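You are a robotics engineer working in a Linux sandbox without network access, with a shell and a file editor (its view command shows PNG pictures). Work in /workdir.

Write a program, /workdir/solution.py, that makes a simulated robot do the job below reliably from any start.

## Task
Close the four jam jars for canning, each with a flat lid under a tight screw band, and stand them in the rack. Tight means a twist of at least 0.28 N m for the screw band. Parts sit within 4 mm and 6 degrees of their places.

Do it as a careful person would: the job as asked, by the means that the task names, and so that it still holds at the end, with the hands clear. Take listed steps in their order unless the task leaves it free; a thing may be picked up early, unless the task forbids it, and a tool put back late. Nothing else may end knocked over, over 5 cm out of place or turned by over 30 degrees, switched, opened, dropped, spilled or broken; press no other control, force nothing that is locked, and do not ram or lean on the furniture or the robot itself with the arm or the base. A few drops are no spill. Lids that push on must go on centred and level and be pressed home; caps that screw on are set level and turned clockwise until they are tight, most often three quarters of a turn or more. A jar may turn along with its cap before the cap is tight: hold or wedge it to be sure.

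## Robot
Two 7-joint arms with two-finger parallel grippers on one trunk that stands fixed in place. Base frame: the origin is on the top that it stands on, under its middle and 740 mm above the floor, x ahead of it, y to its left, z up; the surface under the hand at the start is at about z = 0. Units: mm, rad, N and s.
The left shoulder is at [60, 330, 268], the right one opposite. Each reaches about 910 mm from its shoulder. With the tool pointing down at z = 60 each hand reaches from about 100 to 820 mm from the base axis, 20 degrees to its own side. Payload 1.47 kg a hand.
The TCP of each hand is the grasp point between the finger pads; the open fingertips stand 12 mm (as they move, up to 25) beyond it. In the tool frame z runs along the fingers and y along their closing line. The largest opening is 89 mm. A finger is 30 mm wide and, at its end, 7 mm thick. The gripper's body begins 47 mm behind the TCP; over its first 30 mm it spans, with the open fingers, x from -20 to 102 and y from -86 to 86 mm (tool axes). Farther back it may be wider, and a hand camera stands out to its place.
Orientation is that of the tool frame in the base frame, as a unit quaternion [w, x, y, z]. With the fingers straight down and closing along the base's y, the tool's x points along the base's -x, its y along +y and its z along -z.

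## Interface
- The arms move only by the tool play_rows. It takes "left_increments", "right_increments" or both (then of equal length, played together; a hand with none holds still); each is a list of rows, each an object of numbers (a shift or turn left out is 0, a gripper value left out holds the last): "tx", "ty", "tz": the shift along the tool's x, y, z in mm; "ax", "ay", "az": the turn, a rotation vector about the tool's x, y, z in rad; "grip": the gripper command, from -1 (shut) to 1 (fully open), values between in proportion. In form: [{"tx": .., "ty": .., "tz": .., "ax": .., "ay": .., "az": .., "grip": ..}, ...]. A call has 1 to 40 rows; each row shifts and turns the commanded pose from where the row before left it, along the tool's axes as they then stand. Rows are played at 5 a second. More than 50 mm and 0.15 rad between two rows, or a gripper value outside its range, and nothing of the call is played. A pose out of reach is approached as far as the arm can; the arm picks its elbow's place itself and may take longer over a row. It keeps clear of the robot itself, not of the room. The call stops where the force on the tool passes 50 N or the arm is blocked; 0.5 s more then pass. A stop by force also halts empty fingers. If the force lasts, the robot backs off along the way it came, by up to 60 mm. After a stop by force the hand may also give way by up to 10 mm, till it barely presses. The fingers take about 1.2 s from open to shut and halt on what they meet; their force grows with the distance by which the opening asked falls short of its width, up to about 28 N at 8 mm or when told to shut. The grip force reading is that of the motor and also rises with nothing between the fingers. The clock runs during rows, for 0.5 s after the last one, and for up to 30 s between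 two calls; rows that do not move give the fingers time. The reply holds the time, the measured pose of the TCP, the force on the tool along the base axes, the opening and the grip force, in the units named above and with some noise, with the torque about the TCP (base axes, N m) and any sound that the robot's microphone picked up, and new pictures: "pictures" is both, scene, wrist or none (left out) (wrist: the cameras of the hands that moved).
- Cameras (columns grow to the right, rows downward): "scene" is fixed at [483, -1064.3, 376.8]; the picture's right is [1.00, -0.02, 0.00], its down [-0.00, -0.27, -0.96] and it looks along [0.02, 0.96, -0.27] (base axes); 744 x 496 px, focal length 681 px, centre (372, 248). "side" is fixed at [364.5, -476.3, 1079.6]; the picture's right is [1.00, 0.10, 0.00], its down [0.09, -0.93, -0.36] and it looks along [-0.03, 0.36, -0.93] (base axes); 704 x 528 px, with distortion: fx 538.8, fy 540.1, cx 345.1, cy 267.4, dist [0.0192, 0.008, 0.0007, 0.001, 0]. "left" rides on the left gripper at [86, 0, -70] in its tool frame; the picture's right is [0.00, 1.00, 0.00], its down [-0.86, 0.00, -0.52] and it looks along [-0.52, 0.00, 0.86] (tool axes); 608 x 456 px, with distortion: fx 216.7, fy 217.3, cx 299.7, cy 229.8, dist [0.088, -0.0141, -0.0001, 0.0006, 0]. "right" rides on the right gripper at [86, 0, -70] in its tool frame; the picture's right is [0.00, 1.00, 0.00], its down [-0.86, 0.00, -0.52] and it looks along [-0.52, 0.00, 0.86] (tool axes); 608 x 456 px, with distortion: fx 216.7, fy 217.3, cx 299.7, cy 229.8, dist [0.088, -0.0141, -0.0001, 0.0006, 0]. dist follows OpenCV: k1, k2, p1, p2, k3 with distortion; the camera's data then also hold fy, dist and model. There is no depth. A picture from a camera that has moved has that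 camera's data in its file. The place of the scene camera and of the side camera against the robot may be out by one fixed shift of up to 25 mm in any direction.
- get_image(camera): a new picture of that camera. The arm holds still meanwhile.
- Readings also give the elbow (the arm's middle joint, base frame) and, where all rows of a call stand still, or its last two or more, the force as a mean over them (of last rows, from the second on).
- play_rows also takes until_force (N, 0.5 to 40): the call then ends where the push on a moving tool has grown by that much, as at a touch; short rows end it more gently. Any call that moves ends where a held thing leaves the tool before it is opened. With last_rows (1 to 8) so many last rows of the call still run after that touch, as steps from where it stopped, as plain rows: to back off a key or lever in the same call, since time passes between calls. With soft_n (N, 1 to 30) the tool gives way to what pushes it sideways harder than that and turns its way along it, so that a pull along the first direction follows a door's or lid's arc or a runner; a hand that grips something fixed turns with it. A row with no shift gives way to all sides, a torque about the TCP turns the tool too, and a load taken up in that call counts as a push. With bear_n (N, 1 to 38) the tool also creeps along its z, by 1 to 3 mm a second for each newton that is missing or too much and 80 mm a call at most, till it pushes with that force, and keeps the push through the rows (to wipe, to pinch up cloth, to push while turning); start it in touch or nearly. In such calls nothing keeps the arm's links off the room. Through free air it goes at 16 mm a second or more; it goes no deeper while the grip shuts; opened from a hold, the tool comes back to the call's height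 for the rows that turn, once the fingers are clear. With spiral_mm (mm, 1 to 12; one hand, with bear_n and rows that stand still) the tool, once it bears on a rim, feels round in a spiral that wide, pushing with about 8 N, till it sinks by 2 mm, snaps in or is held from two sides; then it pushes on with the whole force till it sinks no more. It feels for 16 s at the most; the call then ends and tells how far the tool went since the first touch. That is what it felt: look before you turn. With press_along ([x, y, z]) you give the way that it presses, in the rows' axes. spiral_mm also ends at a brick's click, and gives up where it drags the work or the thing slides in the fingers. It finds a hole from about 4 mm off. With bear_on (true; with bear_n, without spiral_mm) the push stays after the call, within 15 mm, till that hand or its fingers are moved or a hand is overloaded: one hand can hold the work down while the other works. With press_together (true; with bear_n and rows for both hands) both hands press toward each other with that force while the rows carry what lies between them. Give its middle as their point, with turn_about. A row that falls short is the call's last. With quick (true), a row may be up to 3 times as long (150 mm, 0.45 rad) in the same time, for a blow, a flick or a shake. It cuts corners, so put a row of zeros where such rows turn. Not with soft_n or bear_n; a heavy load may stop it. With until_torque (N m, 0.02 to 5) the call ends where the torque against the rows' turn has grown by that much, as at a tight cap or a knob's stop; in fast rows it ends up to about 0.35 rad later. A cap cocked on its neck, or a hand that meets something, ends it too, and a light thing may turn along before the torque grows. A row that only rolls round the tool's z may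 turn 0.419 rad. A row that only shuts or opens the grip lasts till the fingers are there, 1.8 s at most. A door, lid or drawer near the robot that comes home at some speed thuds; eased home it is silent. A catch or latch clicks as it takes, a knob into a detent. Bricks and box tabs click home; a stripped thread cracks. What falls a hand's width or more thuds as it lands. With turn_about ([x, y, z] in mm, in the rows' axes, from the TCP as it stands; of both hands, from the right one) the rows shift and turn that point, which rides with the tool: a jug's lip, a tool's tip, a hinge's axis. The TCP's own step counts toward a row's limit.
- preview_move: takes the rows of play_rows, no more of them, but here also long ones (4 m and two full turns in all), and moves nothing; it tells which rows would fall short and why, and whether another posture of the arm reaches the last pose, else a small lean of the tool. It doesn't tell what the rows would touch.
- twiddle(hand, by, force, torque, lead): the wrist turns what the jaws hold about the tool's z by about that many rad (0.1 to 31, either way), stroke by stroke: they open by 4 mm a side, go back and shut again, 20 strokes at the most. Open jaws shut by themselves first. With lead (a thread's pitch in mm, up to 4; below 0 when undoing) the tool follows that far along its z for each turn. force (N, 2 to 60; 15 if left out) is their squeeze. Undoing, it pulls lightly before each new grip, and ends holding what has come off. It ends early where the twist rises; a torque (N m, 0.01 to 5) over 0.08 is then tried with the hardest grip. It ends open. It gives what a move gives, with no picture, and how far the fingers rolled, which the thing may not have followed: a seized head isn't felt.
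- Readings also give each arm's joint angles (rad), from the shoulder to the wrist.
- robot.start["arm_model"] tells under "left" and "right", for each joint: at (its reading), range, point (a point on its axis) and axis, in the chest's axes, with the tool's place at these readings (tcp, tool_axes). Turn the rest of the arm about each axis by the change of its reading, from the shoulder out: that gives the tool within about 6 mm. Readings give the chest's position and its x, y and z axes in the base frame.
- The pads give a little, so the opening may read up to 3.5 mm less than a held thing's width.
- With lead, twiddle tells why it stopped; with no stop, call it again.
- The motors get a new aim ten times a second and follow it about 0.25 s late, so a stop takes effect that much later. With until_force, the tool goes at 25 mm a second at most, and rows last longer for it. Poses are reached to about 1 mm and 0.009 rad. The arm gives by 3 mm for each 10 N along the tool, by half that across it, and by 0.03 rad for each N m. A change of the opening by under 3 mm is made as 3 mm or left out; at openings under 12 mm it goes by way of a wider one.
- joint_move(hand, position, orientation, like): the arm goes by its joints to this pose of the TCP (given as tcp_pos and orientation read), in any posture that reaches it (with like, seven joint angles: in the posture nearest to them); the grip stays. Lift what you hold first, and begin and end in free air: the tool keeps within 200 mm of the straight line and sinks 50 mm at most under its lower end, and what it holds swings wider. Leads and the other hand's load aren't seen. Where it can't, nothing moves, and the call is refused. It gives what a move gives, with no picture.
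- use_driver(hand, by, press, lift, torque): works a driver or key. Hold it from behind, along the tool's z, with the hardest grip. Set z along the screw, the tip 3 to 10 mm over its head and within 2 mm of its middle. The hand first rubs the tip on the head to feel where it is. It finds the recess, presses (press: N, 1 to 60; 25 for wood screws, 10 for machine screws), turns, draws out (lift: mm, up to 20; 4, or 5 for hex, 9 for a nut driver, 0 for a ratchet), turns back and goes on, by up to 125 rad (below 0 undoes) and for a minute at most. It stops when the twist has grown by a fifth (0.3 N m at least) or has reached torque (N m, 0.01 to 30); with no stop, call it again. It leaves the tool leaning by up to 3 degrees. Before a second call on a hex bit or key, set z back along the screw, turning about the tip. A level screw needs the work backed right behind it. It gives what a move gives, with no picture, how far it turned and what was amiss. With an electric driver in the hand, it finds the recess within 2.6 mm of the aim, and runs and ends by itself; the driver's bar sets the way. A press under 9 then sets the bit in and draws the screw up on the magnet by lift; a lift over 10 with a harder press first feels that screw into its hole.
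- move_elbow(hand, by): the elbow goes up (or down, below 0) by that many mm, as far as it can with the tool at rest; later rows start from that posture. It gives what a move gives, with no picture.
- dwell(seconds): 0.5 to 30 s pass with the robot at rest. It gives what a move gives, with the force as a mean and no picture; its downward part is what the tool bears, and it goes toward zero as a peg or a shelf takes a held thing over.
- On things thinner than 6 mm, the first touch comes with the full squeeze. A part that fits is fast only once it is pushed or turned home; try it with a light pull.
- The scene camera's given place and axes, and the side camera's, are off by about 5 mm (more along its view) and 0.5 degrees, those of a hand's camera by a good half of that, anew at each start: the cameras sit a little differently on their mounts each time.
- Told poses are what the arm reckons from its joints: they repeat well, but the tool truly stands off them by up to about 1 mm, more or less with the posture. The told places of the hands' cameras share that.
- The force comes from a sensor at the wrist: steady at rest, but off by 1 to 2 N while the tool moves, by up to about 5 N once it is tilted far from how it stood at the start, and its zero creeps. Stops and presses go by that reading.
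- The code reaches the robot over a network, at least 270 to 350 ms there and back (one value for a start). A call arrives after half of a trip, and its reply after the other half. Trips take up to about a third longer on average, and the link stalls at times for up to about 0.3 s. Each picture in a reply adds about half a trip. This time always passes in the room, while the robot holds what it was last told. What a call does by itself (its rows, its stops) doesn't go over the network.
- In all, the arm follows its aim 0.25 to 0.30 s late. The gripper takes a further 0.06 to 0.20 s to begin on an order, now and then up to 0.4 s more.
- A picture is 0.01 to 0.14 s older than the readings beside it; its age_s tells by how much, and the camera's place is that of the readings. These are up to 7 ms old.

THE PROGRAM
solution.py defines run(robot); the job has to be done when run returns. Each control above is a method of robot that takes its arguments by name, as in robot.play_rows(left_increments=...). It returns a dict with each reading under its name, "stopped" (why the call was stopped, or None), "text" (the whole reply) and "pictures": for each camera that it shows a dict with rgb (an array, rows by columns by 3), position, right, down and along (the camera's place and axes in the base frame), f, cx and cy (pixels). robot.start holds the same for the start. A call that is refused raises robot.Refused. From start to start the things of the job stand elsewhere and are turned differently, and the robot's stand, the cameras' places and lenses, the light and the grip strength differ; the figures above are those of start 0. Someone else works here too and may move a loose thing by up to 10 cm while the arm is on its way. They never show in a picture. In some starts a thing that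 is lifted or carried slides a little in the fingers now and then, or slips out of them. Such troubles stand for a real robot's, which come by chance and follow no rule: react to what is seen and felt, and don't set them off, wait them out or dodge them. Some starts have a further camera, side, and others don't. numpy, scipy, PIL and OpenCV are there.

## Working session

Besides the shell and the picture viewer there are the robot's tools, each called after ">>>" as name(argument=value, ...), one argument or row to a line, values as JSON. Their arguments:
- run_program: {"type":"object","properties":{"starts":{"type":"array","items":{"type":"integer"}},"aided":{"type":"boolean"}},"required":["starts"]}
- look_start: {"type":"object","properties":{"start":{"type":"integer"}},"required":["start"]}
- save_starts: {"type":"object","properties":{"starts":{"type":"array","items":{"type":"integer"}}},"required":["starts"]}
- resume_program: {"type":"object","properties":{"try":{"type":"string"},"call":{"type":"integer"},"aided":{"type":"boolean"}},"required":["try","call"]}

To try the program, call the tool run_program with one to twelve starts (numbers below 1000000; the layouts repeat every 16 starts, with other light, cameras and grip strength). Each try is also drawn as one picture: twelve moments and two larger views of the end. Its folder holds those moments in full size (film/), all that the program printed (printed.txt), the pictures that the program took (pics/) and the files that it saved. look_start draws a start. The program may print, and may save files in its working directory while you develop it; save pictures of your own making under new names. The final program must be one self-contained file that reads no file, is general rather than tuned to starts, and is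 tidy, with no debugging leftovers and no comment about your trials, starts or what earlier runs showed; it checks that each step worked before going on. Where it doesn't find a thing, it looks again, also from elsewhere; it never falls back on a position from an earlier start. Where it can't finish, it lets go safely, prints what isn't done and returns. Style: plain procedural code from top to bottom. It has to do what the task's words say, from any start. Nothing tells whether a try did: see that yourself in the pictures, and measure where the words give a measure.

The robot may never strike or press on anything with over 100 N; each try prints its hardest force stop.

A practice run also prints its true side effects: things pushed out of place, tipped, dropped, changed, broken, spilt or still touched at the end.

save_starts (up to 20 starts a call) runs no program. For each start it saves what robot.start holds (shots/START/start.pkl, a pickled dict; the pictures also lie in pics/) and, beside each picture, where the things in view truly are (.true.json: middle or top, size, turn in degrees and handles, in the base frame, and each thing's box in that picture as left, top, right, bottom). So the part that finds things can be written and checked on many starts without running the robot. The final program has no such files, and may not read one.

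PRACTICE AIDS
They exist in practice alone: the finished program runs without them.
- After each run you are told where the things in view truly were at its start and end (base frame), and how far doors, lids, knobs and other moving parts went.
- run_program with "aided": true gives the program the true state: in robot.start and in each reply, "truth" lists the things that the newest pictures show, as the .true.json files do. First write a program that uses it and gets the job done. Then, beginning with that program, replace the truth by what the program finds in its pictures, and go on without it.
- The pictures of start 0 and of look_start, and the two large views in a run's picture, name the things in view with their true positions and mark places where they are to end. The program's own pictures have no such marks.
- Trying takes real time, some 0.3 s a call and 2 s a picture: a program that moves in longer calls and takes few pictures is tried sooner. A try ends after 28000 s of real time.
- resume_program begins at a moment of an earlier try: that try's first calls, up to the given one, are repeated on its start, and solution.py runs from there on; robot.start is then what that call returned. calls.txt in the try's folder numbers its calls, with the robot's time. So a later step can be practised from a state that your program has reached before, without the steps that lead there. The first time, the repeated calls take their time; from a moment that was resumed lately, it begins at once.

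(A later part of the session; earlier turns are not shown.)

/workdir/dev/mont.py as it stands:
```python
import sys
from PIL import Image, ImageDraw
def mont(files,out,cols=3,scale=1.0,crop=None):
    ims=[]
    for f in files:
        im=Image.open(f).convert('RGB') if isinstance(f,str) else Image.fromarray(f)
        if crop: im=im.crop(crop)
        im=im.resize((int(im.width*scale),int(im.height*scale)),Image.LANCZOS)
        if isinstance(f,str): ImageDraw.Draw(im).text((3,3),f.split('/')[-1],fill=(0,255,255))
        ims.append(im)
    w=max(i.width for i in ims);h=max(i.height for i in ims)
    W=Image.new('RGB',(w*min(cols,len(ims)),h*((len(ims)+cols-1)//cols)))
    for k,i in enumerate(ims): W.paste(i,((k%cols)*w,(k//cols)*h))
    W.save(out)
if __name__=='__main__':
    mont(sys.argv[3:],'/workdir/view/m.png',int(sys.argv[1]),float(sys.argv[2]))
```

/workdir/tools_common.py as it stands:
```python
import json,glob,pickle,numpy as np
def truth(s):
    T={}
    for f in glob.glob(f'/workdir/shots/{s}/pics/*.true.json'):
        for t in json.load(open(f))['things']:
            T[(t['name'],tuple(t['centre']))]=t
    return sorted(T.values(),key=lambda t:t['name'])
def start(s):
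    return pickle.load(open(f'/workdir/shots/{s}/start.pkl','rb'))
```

View /workdir/view/m.png

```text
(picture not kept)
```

```bash
cd /workdir
cat dev/t_hold.py; cat solution.py | tail -80; cat runs/006_start4/printed.txt | cut -c1-260 | head -90
```

```text
import sys; sys.path[:0]=['dev','.']
from tools_common import *
exec(open('parts/p10_head.py').read()+open('parts/p20_kin.py').read())
np.set_printoptions(precision=2,suppress=True,linewidth=160)
d=start(4); state['arms']={h:read_arm(d,h) for h in HANDS}
for h in HANDS:
    print(forward(h,d[h+'_joint angles'])[0],d[h+'_tcp_pos'])
    P=np.array([[400,0,100.],[800,0,20]]);R=np.array([tool_down(1.),tool_down(0,0.5,0)])
    s=elbow_up(h,P,R); q,ok=solve(h,P,R,s); print(s,q,ok)
h='right'
for M in ([300,-100,200],[400,-50,200],[450,50,200]):
  M=np.array(M,float); az=bearing(M-state['arms'][h]['shoulder']); print(M,apart(M,state['arms'][h]['shoulder']))
  for da in range(-150,181,30):
    a=az+np.radians(da)
    # lean in steps from the vertical
    q=None
    W=M-247*tool_down(a+np.pi,1.4,a)[:,2]
    for lean in np.linspace(0,1.4,8):
        R=tool_down(a+np.pi,lean,a)[None]; P=(W+247*R[0,:,2])[None]
        if q is None:q=elbow_up(h,P,R)
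        q,ok=solve(h,P,R,q)
    q[:,6]=wrap(q[:,6])
    c,r,l=arm_balls(h,q,89)
    print(da,q[0],ok,joint_room(h,q),'low',(c[0,:,2]-r)[(l>2)&(l<7)].min().round())

def hand_balls(opening):
    """Balls round the gripper and its camera, in tool axes."""
    half, tip = opening / 2, tip_length(opening)
    capsules = [(7, (3, -28, -66), (3, 28, -66), 27), (7, (0, -16, -110), (0, 16, -110), 38),
                (7, (91, 0, -77), (91, 0, -77), 21), (7, (50, 0, -112), (70, 0, -98), 13)]
    for side in (-1, 1):
        capsules += [(7, (-10, side * (half + 4), tip - 6), (10, side * (half + 4), tip - 6), 6),
                     (7, (-8, side * (half + 8), tip - 22), (8, side * (half + 8), tip - 22), 9),
                     (7, (0, side * (half + 16), tip - 45), (0, side * (half + 34), tip - 73), 14),
                     (7, (-44, side * 9, -87), (-44, side * 9, -102), 16)]
    return string_balls(capsules)


def arm_balls(hand, angles, opening, load=None):
    """Middles, radii and link numbers of the balls round an arm. A load counts as link 8."""
    tcp, tool, motions = forward(hand, angles)
    links, gripper = state["arms"][hand]["balls"], hand_balls(opening)
    if load is not None:
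        gripper = np.vstack([gripper, load])
    middles = [motions[int(ball[0])][0] @ ball[1:4] + motions[int(ball[0])][1] for ball in links]
    middles += [tool @ ball[1:4] + tcp for ball in gripper]
    balls = np.vstack([links, gripper])
    return np.stack(middles, 1), balls[:, 4], balls[:, 0]

import time, pickle
def call(name,**a):
    t=time.time(); r=getattr(state['robot'],name)(**a); state['n']+=1
    if 'left_tcp_pos' in r: state['r']=r
    h=a.get('hand') or ('left' if 'left_increments' in a else 'right')
    if 'left_tcp_pos' in r:
        R=pose(h)[1]
        ex={k:v for k,v in r.items() if k not in state['keys'] and k!='truth' and 'joints allow' not in k and 'mean force' not in k and 'stopped in' not in k}
        print(f"[{state['n']}] {name[:5]} {h[0]} t={r['time']} ({time.time()-t:.0f}s) p={r[h+'_tcp_pos']} yaw={np.degrees(bearing(R[:,0])):.1f} F={r[h+'_force']} T={r[h+'_torque']} w={r[h+'_gripper_width']} gf={r[h+'_grip_force']} {(r['stopped'] or '')[:90]}",ex or '')
    return r
def pose(h):
    r=state['r']; q=r[h+'_orientation']
    return np.array(r[h+'_tcp_pos'],float), Rotation.from_quat([q[1],q[2],q[3],q[0]]).as_matrix()
def joints(h): return np.array(state['r'][h+'_joint angles'])
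def play(h,rows,**k): return call('play_rows',**{h+'_increments':rows},**k)
def slide(h,p,R=None,step=45,**k):
    p0,R0=pose(h); R=R0 if R is None else R; p=np.array(p,float); a=turn_vector(R0.T@R)
    n=int(max(1,np.ceil(length(p-p0)/step),np.ceil(length(a)/0.14)))
    rows=[dict(zip(('tx','ty','tz','ax','ay','az'),map(float,[*((R0@turn(a*i/n)).T@(p-p0)/n),*(a/n)]))) for i in range(n)]
    return play(h,rows,**k)
def grip(h,w,**k): return play(h,[{'grip':w/44.5-1}],**k)
def swing(h,q):
    p,R,_=forward(h,q); x=Rotation.from_matrix(R[0]).as_quat()
    r=call('joint_move',hand=h,position=p[0].tolist(),orientation=[x[3],x[0],x[1],x[2]],like=list(map(float,q)))
    print('      perr',(pose(h)[0]-p[0]).round(1),'qerr',(joints(h)-q).round(2)); return r
def go(h,p,roll=0.):
    p=np.array(p,float); R=tool_down(bearing(p-state['arms'][h]['shoulder'])+roll)
    q,ok=solve(h,p[None],R[None],elbow_up(h,p[None],R[None])); swing(h,q[0]); return R
def tr(near,rad=45):
    print('      ',[(t['name'][-4:],t['centre'],t['yaw'],t['tilt'],t['foot_top_z']) for t in state['r'].get('truth',[]) if np.hypot(t['centre'][0]-near[0],t['centre'][1]-near[1])<rad])
def init(robot):
    state.update(robot=robot,r=robot.start,n=0,keys=set(robot.start)); state['arms']={h:read_arm(robot.start,h) for h in HANDS}
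def run(robot):
    init(robot); h='left'; g='right'; J=[574,42]
    slide(h,at_height(pose(h)[0],380)); go(g,[330,-420,350])
    go(h,[450,50,380]); R=go(h,[690,48,120]); slide(h,[690,48,42],R); grip(h,50); slide(h,[690,48,125],R)
    slide(h,J+[125],R); slide(h,J+[105],R); slide(h,J+[90],R,step=2,until_force=3); tr(J); grip(h,72); slide(h,J+[150],R); tr(J)
    R=go(h,[246,-204,150]); slide(h,[246,-204,23],R); grip(h,0); slide(h,[246,-204,150],R)
    R=go(h,J+[150],2.2); slide(h,J+[106],R); slide(h,J+[85],R,step=2,until_force=4); tr(J)
    play(h,[{'az':0.3}]*14,bear_n=7,until_torque=0.12); tr(J); print(joints(h))
    grip(h,72); play(h,[{'az':-0.4}]*10); grip(h,0); tr(J)
    play(h,[{'az':0.3}]*10,bear_n=7,until_torque=0.12); tr(J); print(joints(h))
    p,R=pose(h); slide(h,p+[0,0,20]); call('dwell',seconds=0.5); print(state['r']['left_mean force']); slide(h,p+[0,0,160]); tr(J)
    M=np.array([380,-120,190.]); a=np.radians(110); G=tool_down(a+np.pi,1.4,a); P=M-8*heading(a)
    P0=P-70*G[:,2]
    q,ok=solve(g,P0[None],G[None],[-0.3,0.3,0.45,2.2,1.1,1.5,0.6]); print(q,ok); swing(g,q[0])
    go(h,at_height(M,158+p[2]),1.0); tr(M)
    slide(g,P,G,pictures='both'); tr(M); call('get_image',camera='left')
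    grip(g,0); tr(M); print(state['r']['left_force'],state['r']['left_torque'])
    for k in range(14):
        play(h,[{'az':0.04}]); tr(M); print('      holder',state['r']['right_force'],state['r']['right_torque'],state['r']['right_gripper_width'])
    call('get_image',camera='side')
    grip(g,89); slide(g,P0,G); tr(M)
    R=go(h,J+[200]); slide(h,J+[100],R); slide(h,J+[80],R,step=3,until_force=4); grip(h,80); slide(h,J+[150],R)
    print(' '*2500)
[1] play_ l t=1.3 (1s) p=[434.1, 159.2, 379.6] yaw=180.0 F=[-0.5, 0.0, -0.3] T=[0.0, -0.07, -0.01] w=88.8 gf=0.1  
[2] joint r t=5.0 (3s) p=[330.0, -419.9, 349.7] yaw=-18.5 F=[-0.3, 0.0, 0.3] T=[0.0, -0.04, 0.0] w=88.8 gf=0.2  
      perr [ 0.   0.1 -0.3] qerr [ 0.01  0.   -0.01 -0.   -0.01  0.    0.01]
[3] joint l t=9.0 (3s) p=[449.5, 49.7, 379.5] yaw=-35.7 F=[-0.4, 0.2, 0.2] T=[-0.03, -0.06, -0.01] w=88.8 gf=0.0  
      perr [-0.5 -0.3 -0.5] qerr [-0. -0.  0.  0. -0. -0. -0.]
[4] joint l t=11.1 (2s) p=[690.3, 48.0, 119.8] yaw=-24.2 F=[-0.2, -0.2, 0.2] T=[0.02, -0.05, 0.0] w=88.8 gf=0.2  
      perr [ 0.3 -0.  -0.2] qerr [-0.    0.01  0.   -0.01 -0.    0.01 -0.  ]
[5] play_ l t=12.3 (1s) p=[689.5, 47.7, 42.0] yaw=-24.2 F=[-0.1, -0.3, 0.8] T=[0.04, -0.02, -0.02] w=88.8 gf=0.0  
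[6] play_ l t=14.9 (3s) p=[689.4, 47.7, 42.2] yaw=-24.0 F=[-0.3, 0.2, 0.5] T=[-0.03, -0.02, 0.0] w=53.2 gf=15.0  
[7] play_ l t=16.2 (2s) p=[689.9, 48.1, 124.5] yaw=-23.9 F=[-0.2, -0.3, -0.1] T=[0.04, -0.03, -0.01] w=53.2 gf=15.0  
[8] play_ l t=17.8 (2s) p=[574.2, 43.3, 125.4] yaw=-24.3 F=[0.1, -0.3, -0.2] T=[0.04, 0.02, 0.01] w=53.2 gf=14.8  
[9] play_ l t=18.8 (1s) p=[574.3, 41.1, 106.0] yaw=-24.3 F=[-0.4, 0.1, 0.2] T=[-0.02, -0.07, 0.0] w=53.2 gf=15.2  
[10] play_ l t=21.2 (3s) p=[574.3, 42.1, 95.6] yaw=-23.8 F=[-0.4, 0.2, 0.6] T=[-0.03, -0.06, 0.0] w=53.2 gf=15.2 stopped in row 8 (left hand): the force on the tool changed by as much as was asked; the c 
       [(' jar', [574.0, 42.0, 38.0], 17.0, 0, [0.0, 76.0]), (' lid', [574.0, 42.0, 76.0], 0.0, 0, [74.0, 78.0])]
[11] play_ l t=22.7 (2s) p=[574.3, 42.1, 95.6] yaw=-23.8 F=[-0.1, 0.2, 0.1] T=[-0.03, -0.02, -0.01] w=72.0 gf=0.0  
[12] play_ l t=23.9 (1s) p=[573.1, 41.9, 149.5] yaw=-24.3 F=[-0.3, 0.3, -0.5] T=[-0.06, -0.04, 0.0] w=72.0 gf=0.0  
       [(' jar', [574.0, 42.0, 38.0], 17.0, 0, [0.0, 76.0]), (' lid', [574.0, 42.0, 76.0], 0.0, 0, [74.0, 78.0])]
[13] joint l t=25.8 (2s) p=[246.3, -203.8, 149.8] yaw=-70.9 F=[0.0, 0.5, 0.2] T=[-0.07, -0.02, 0.0] w=72.0 gf=0.1  
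      perr [ 0.3  0.2 -0.2] qerr [ 0.01 -0.   -0.01  0.    0.   -0.   -0.  ]
[14] play_ l t=27.2 (1s) p=[245.7, -204.3, 23.2] yaw=-70.8 F=[-0.6, 0.3, 0.0] T=[-0.06, -0.1, 0.0] w=72.0 gf=0.1  
[15] play_ l t=29.4 (3s) p=[245.6, -204.0, 23.0] yaw=-70.8 F=[-0.1, 0.4, 0.4] T=[-0.07, -0.01, 0.0] w=60.4 gf=26.2  
[16] play_ l t=31.0 (2s) p=[245.9, -204.1, 149.9] yaw=-70.8 F=[-0.2, 0.5, 0.2] T=[-0.08, -0.03, 0.0] w=60.4 gf=26.3  
[17] joint l t=34.5 (5s) p=[574.6, 42.3, 150.0] yaw=96.8 F=[0.0, 0.4, -0.6] T=[-0.07, -0.01, 0.0] w=60.4 gf=26.6  
      perr [ 0.6  0.3 -0. ] qerr [ 0.01 -0.   -0.01 -0.    0.01 -0.   -0.01]
[18] play_ l t=36.3 (3s) p=[574.2, 41.1, 107.1] yaw=96.6 F=[0.0, 0.4, -0.1] T=[-0.07, 0.01, -0.01] w=60.4 gf=26.3  
[19] play_ l t=39.1 (4s) p=[573.5, 42.2, 93.7] yaw=96.6 F=[-0.7, 0.7, 0.5] T=[-0.08, -0.05, -0.01] w=60.4 gf=27.0 stopped in row 10 (left hand): the force on the tool changed by as much as was asked; the  
       [(' jar', [573.0, 42.0, 38.0], 18.0, 0, [0.0, 77.0]), (' lid', [573.0, 42.0, 76.0], 1.0, 0, [73.0, 78.0]), ('band', [573.0, 42.0, 78.0], -60.0, 0, [71.0, 86.0])]
[20] play_ l t=44.0 (13s) p=[574.8, 40.5, 90.3] yaw=-144.0 F=[-1.3, 0.5, 6.6] T=[-0.09, -0.14, 0.03] w=60.4 gf=26.5  
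       [(' jar', [574.0, 40.0, 38.0], -25.0, 0, [0.0, 76.0]), (' lid', [574.0, 40.0, 76.0], -42.0, 0, [74.0, 78.0]), ('band', [574.0, 40.0, 76.0], 60.0, 0, [68.0, 83.0])]
[-0.065  0.682  0.714  1.674 -0.522  0.981 -1.677]
[21] play_ l t=46.6 (4s) p=[574.1, 40.9, 88.8] yaw=-143.8 F=[0.1, 0.0, 0.6] T=[-0.02, -0.01, 0.01] w=71.6 gf=0.1  
[22] play_ l t=49.5 (2s) p=[573.4, 42.2, 84.8] yaw=85.5 F=[0.0, 0.5, 0.2] T=[-0.07, 0.01, 0.0] w=71.6 gf=0.1  
[23] play_ l t=51.6 (3s) p=[573.5, 42.4, 85.0] yaw=85.4 F=[0.5, 0.1, 0.4] T=[-0.04, 0.03, 0.01] w=60.4 gf=26.4  
       [(' jar', [573.0, 40.0, 38.0], -25.0, 0, [0.0, 76.0]), (' lid', [573.0, 40.0, 76.0], -42.0, 0, [74.0, 78.0]), ('band', [573.0, 40.0, 76.0], 60.0, 0, [68.0, 83.0])]
[24] play_ l t=55.7 (9s) p=[573.5, 41.7, 82.4] yaw=-86.7 F=[-3.3, 1.8, 7.0] T=[0.04, 0.08, 0.05] w=60.4 gf=26.6  
       [(' jar', [573.0, 44.0, 38.0], -49.0, 0, [0.0, 76.0]), (' lid', [573.0, 44.0, 76.0], -66.0, 0, [74.0, 78.0]), ('band', [573.0, 44.0, 73.0], -112.0, 0, [66.0, 81.0])]
[ 0.11   0.616  0.483  1.696 -0.353  0.915 -0.778]
[25] play_ l t=56.9 (3s) p=[573.4, 43.0, 97.9] yaw=-86.7 F=[0.3, 0.3, -2.1] T=[-0.05, 0.04, 0.0] w=60.4 gf=26.8  
[26] dwell r t=58.3 (2s) p=[330.0, -419.9, 349.7] yaw=-18.4 F=[-0.1, 0.3, 0.2] T=[-0.03, 0.0, -0.01] w=88.8 gf=0.0  
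[0.1, 0.25, -2.46]
[27] play_ l t=60.1 (4s) p=[572.8, 41.6, 242.3] yaw=-86.7 F=[0.2, 0.3, -2.2] T=[-0.05, 0.03, 0.0] w=60.4 gf=26.2  
       [(' jar', [572.0, 44.0, 198.0], -49.0, 0, [160.0, 236.0]), (' lid', [572.0, 43.0, 235.0], -66.0, 0, [233.0, 238.0]), ('band', [572.0, 44.0, 233.0], -112.0, 0, [226.0, 241.0])]
[[-0.51123155  0.29230508  0.29098589  2.21981231  0.95125339  1.70453927
   0.57193597]] [ True]
[28] joint r t=62.2 (3s) p=[406.0, -192.0, 201.8] yaw=-71.5 F=[0.5, -2.1, -5.8] T=[0.82, 0.24, -0.05] w=88.8 gf=0.0  
      perr [-0.3  0.3 -0.1] qerr [ 0.02 -0.   -0.02  0.    0.    0.    0.  ]
[29] joint l t=65.3 (9s) p=[379.4, -119.6, 240.9] yaw=2.6 F=[0.2, 0.4, -2.3] T=[-0.05, 0.03, 0.0] w=60.4 gf=26.3  
      perr [-0.6  0.4  0.5] qerr [-0.03 -0.    0.03 -0.   -0.01  0.    0.01]
       [(' jar', [377.0, -120.0, 196.0], 40.0, 0, [158.0, 235.0]), (' lid', [377.0, -119.0, 234.0], 23.0, 0, [232.0, 237.0]), ('band', [377.0, -120.0, 232.0], -23.0, 0, [224.0, 239.0])]
[30] play_ r t=66.6 (3s) p=[382.6, -127.2, 190.4] yaw=-70.8 F=[1.1, -2.0, -5.6] T=[0.78, 0.25, 0.02] w=88.8 gf=0.0  
       [(' jar', [377.0, -120.0, 196.0], 40.0, 0, [158.0, 234.0]), (' lid', [378.0, -120.0, 234.0], 23.0, 0, [232.0, 236.0]), ('band', [377.0, -120.0, 232.0], -23.0, 0, [224.0, 239.0])]
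[32] play_ r t=69.8 (6s) p=[382.1, -127.9, 189.9] yaw=-68.7 F=[-0.7, -4.6, -5.4] T=[0.92, 0.27, -0.03] w=57.6 gf=26.6  
       [(' jar', [378.0, -119.0, 196.0], 40.0, 1, [158.0, 235.0]), (' lid', [378.0, -119.0, 234.0], 23.0, 1, [231.0, 236.0]), ('band', [378.0, -119.0, 232.0], -23.0, 1, [224.0, 239.0])]
[1.2, 2.8, -2.6] [-0.04, -0.15, 0.04]
[33] play_ l t=70.9 (3s) p=[380.3, -119.1, 240.5] yaw=0.6 F=[1.6, 2.1, -2.4] T=[0.26, -0.08, 0.04] w=60.4 gf=26.6  
       [(' jar', [379.0, -119.0, 196.0], 40.0, 1, [157.0, 235.0]), (' lid', [378.0, -119.0, 234.0], 23.0, 1, [231.0, 237.0]), ('band', [378.0, -119.0, 231.0], -25.0, 1, [224.0, 239.0])]
      holder [-0.9, -4.0, -5.5] [0.54, 0.17, -0.03] 57.6
[34] play_ l t=71.9 (3s) p=[380.4, -119.2, 240.5] yaw=-1.7 F=[1.7, 2.8, -2.5] T=[0.08, -0.13, 0.05] w=60.4 gf=26.2  
       [(' jar', [379.0, -119.0, 196.0], 40.0, 1, [157.0, 235.0]), (' lid', [379.0, -119.0, 234.0], 23.0, 1, [231.0, 237.0]), ('band', [378.0, -119.0, 231.0], -27.0, 1, [224.0, 239.0])]
      holder [-0.6, -4.6, -5.2] [0.76, 0.26, 0.01] 57.6
[35] play_ l t=73.0 (3s) p=[380.2, -119.3, 240.4] yaw=-3.8 F=[2.0, 1.6, -1.6] T=[0.2, 0.07, 0.02] w=60.4 gf=26.6  
       [(' jar', [379.0, -119.0, 196.0], 40.0, 1, [157.0, 235.0]), (' lid', [378.0, -119.0, 234.0], 23.0, 1, [231.0, 236.0]), ('band', [378.0, -119.0, 231.0], -29.0, 1, [223.0, 239.0])]
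      holder [-0.6, -3.8, -5.4] [0.59, 0.09, 0.04] 57.6
[36] play_ l t=74.0 (4s) p=[380.1, -119.1, 240.6] yaw=-6.2 F=[2.1, 2.2, -2.2] T=[0.1, 0.01, 0.04] w=60.4 gf=26.5  
       [(' jar', [378.0, -119.0, 196.0], 40.0, 1, [157.0, 235.0]), (' lid', [378.0, -118.0, 234.0], 23.0, 1, [231.0, 237.0]), ('band', [378.0, -119.0, 231.0], -32.0, 1, [224.0, 239.0])]
      holder [-1.2, -3.8, -5.3] [0.66, 0.12, -0.02] 57.6
[37] play_ l t=75.0 (3s) p=[380.3, -119.4, 240.5] yaw=-8.3 F=[2.0, 2.3, -2.4] T=[0.1, -0.13, 0.04] w=60.4 gf=26.3  
       [(' jar', [379.0, -119.0, 196.0], 40.0, 1, [158.0, 235.0]), (' lid', [379.0, -119.0, 234.0], 23.0, 1, [231.0, 237.0]), ('band', [378.0, -119.0, 231.0], -34.0, 1, [224.0, 239.0])]
      holder [-1.2, -3.9, -5.3] [0.69, 0.26, -0.03] 57.6
[38] play_ l t=76.1 (3s) p=[380.1, -119.3, 240.4] yaw=-11.0 F=[1.8, 2.2, -2.7] T=[0.12, -0.19, 0.04] w=60.4 gf=26.6  
       [(' jar', [378.0, -119.0, 196.0], 40.0, 1, [158.0, 235.0]), (' lid', [378.0, -118.0, 234.0], 23.0, 1, [231.0, 237.0]), ('band', [378.0, -119.0, 231.0], -36.0, 1, [224.0, 239.0])]
      holder [-1.1, -3.9, -5.5] [0.77, 0.3, 0.01] 57.6
[39] play_ l t=77.2 (3s) p=[380.2, -119.1, 240.5] yaw=-13.1 F=[2.7, 2.2, -2.8] T=[0.15, -0.05, 0.17] w=60.4 gf=26.2  
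       [(' jar', [379.0, -119.0, 196.0], 40.0, 1, [158.0, 235.0]), (' lid', [378.0, -118.0, 234.0], 23.0, 1, [231.0, 237.0]), ('band', [378.0, -118.0, 231.0], -39.0, 1, [224.0, 239.0])]
      holder [-1.8, -3.6, -5.1] [0.67, 0.16, -0.15] 57.6
[40] play_ l t=78.2 (3s) p=[380.4, -119.3, 240.3] yaw=-14.7 F=[2.5, 1.2, -2.1] T=[0.14, -0.13, 0.4] w=60.4 gf=26.3  
       [(' jar', [379.0, -119.0, 196.0], 39.0, 1, [157.0, 234.0]), (' lid', [379.0, -118.0, 234.0], 23.0, 1, [231.0, 236.0]), ('band', [378.0, -119.0, 231.0], -40.0, 1, [223.0, 239.0])]
      holder [-1.5, -3.3, -5.6] [0.68, 0.22, -0.34] 57.6
[41] play_ l t=79.3 (2s) p=[380.1, -119.9, 240.5] yaw=-17.0 F=[1.1, 1.8, -2.1] T=[0.04, -0.05, 0.46] w=60.4 gf=26.7  
       [(' jar', [379.0, -119.0, 196.0], 39.0, 1, [157.0, 235.0]), (' lid', [379.0, -119.0, 234.0], 22.0, 1, [231.0, 236.0]), ('band', [379.0, -119.0, 231.0], -40.0, 1, [223.0, 239.0])]
      holder [0.1, -3.8, -5.4] [0.75, 0.21, -0.39] 57.6
[42] play_ l t=80.3 (3s) p=[379.8, -119.5, 240.7] yaw=-19.7 F=[-0.5, 1.5, -2.1] T=[0.02, -0.05, 0.42] w=60.4 gf=27.2  
       [(' jar', [379.0, -119.0, 196.0], 39.0, 1, [158.0, 235.0]), (' lid', [379.0, -119.0, 234.0], 23.0, 1, [231.0, 237.0]), ('band', [379.0, -119.0, 231.0], -40.0, 1, [224.0, 239.0])]
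      holder [0.9, -3.3, -5.4] [0.81, 0.22, -0.39] 57.6
[43] play_ l t=81.4 (3s) p=[380.1, -119.9, 240.4] yaw=-22.0 F=[0.6, 1.9, -0.8] T=[-0.03, -0.04, 0.32] w=60.4 gf=26.1  
       [(' jar', [379.0, -119.0, 196.0], 39.0, 1, [157.0, 234.0]), (' lid', [379.0, -119.0, 233.0], 23.0, 1, [231.0, 236.0]), ('band', [378.0, -119.0, 231.0], -40.0, 1, [223.0, 239.0])]
      holder [0.1, -3.7, -5.4] [0.8, 0.19, -0.3] 57.6
[44] play_ l t=82.4 (3s) p=[379.6, -119.8, 240.2] yaw=-24.4 F=[0.1, 2.4, -0.3] T=[-0.01, -0.01, 0.19] w=60.0 gf=25.1  
       [(' jar', [379.0, -119.0, 196.0], 40.0, 1, [157.0, 234.0]), (' lid', [379.0, -119.0, 233.0], 23.0, 1, [231.0, 236.0]), ('band', [379.0, -119.0, 231.0], -40.0, 1, [223.0, 239.0])]
      holder [1.3, -4.1, -5.6] [0.83, 0.25, -0.11] 57.6
```

```bash
cd /workdir; ls shots/1/pics shots/15/pics shots/4/pics| grep png; python dev/mont.py 3 0.9 shots/1/pics/000_scene.png shots/15/pics/000_scene.png shots/0/pics/000_scene.png shots/1/pics/000_left.png shots/15/pics/000_right.png shots/17/pics/000_left.png
```

```text
000_left.png
000_right.png
000_scene.png
000_side.png
000_left.png
000_right.png
000_scene.png
000_side.png
000_left.png
000_right.png
000_scene.png
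000_side.png
```

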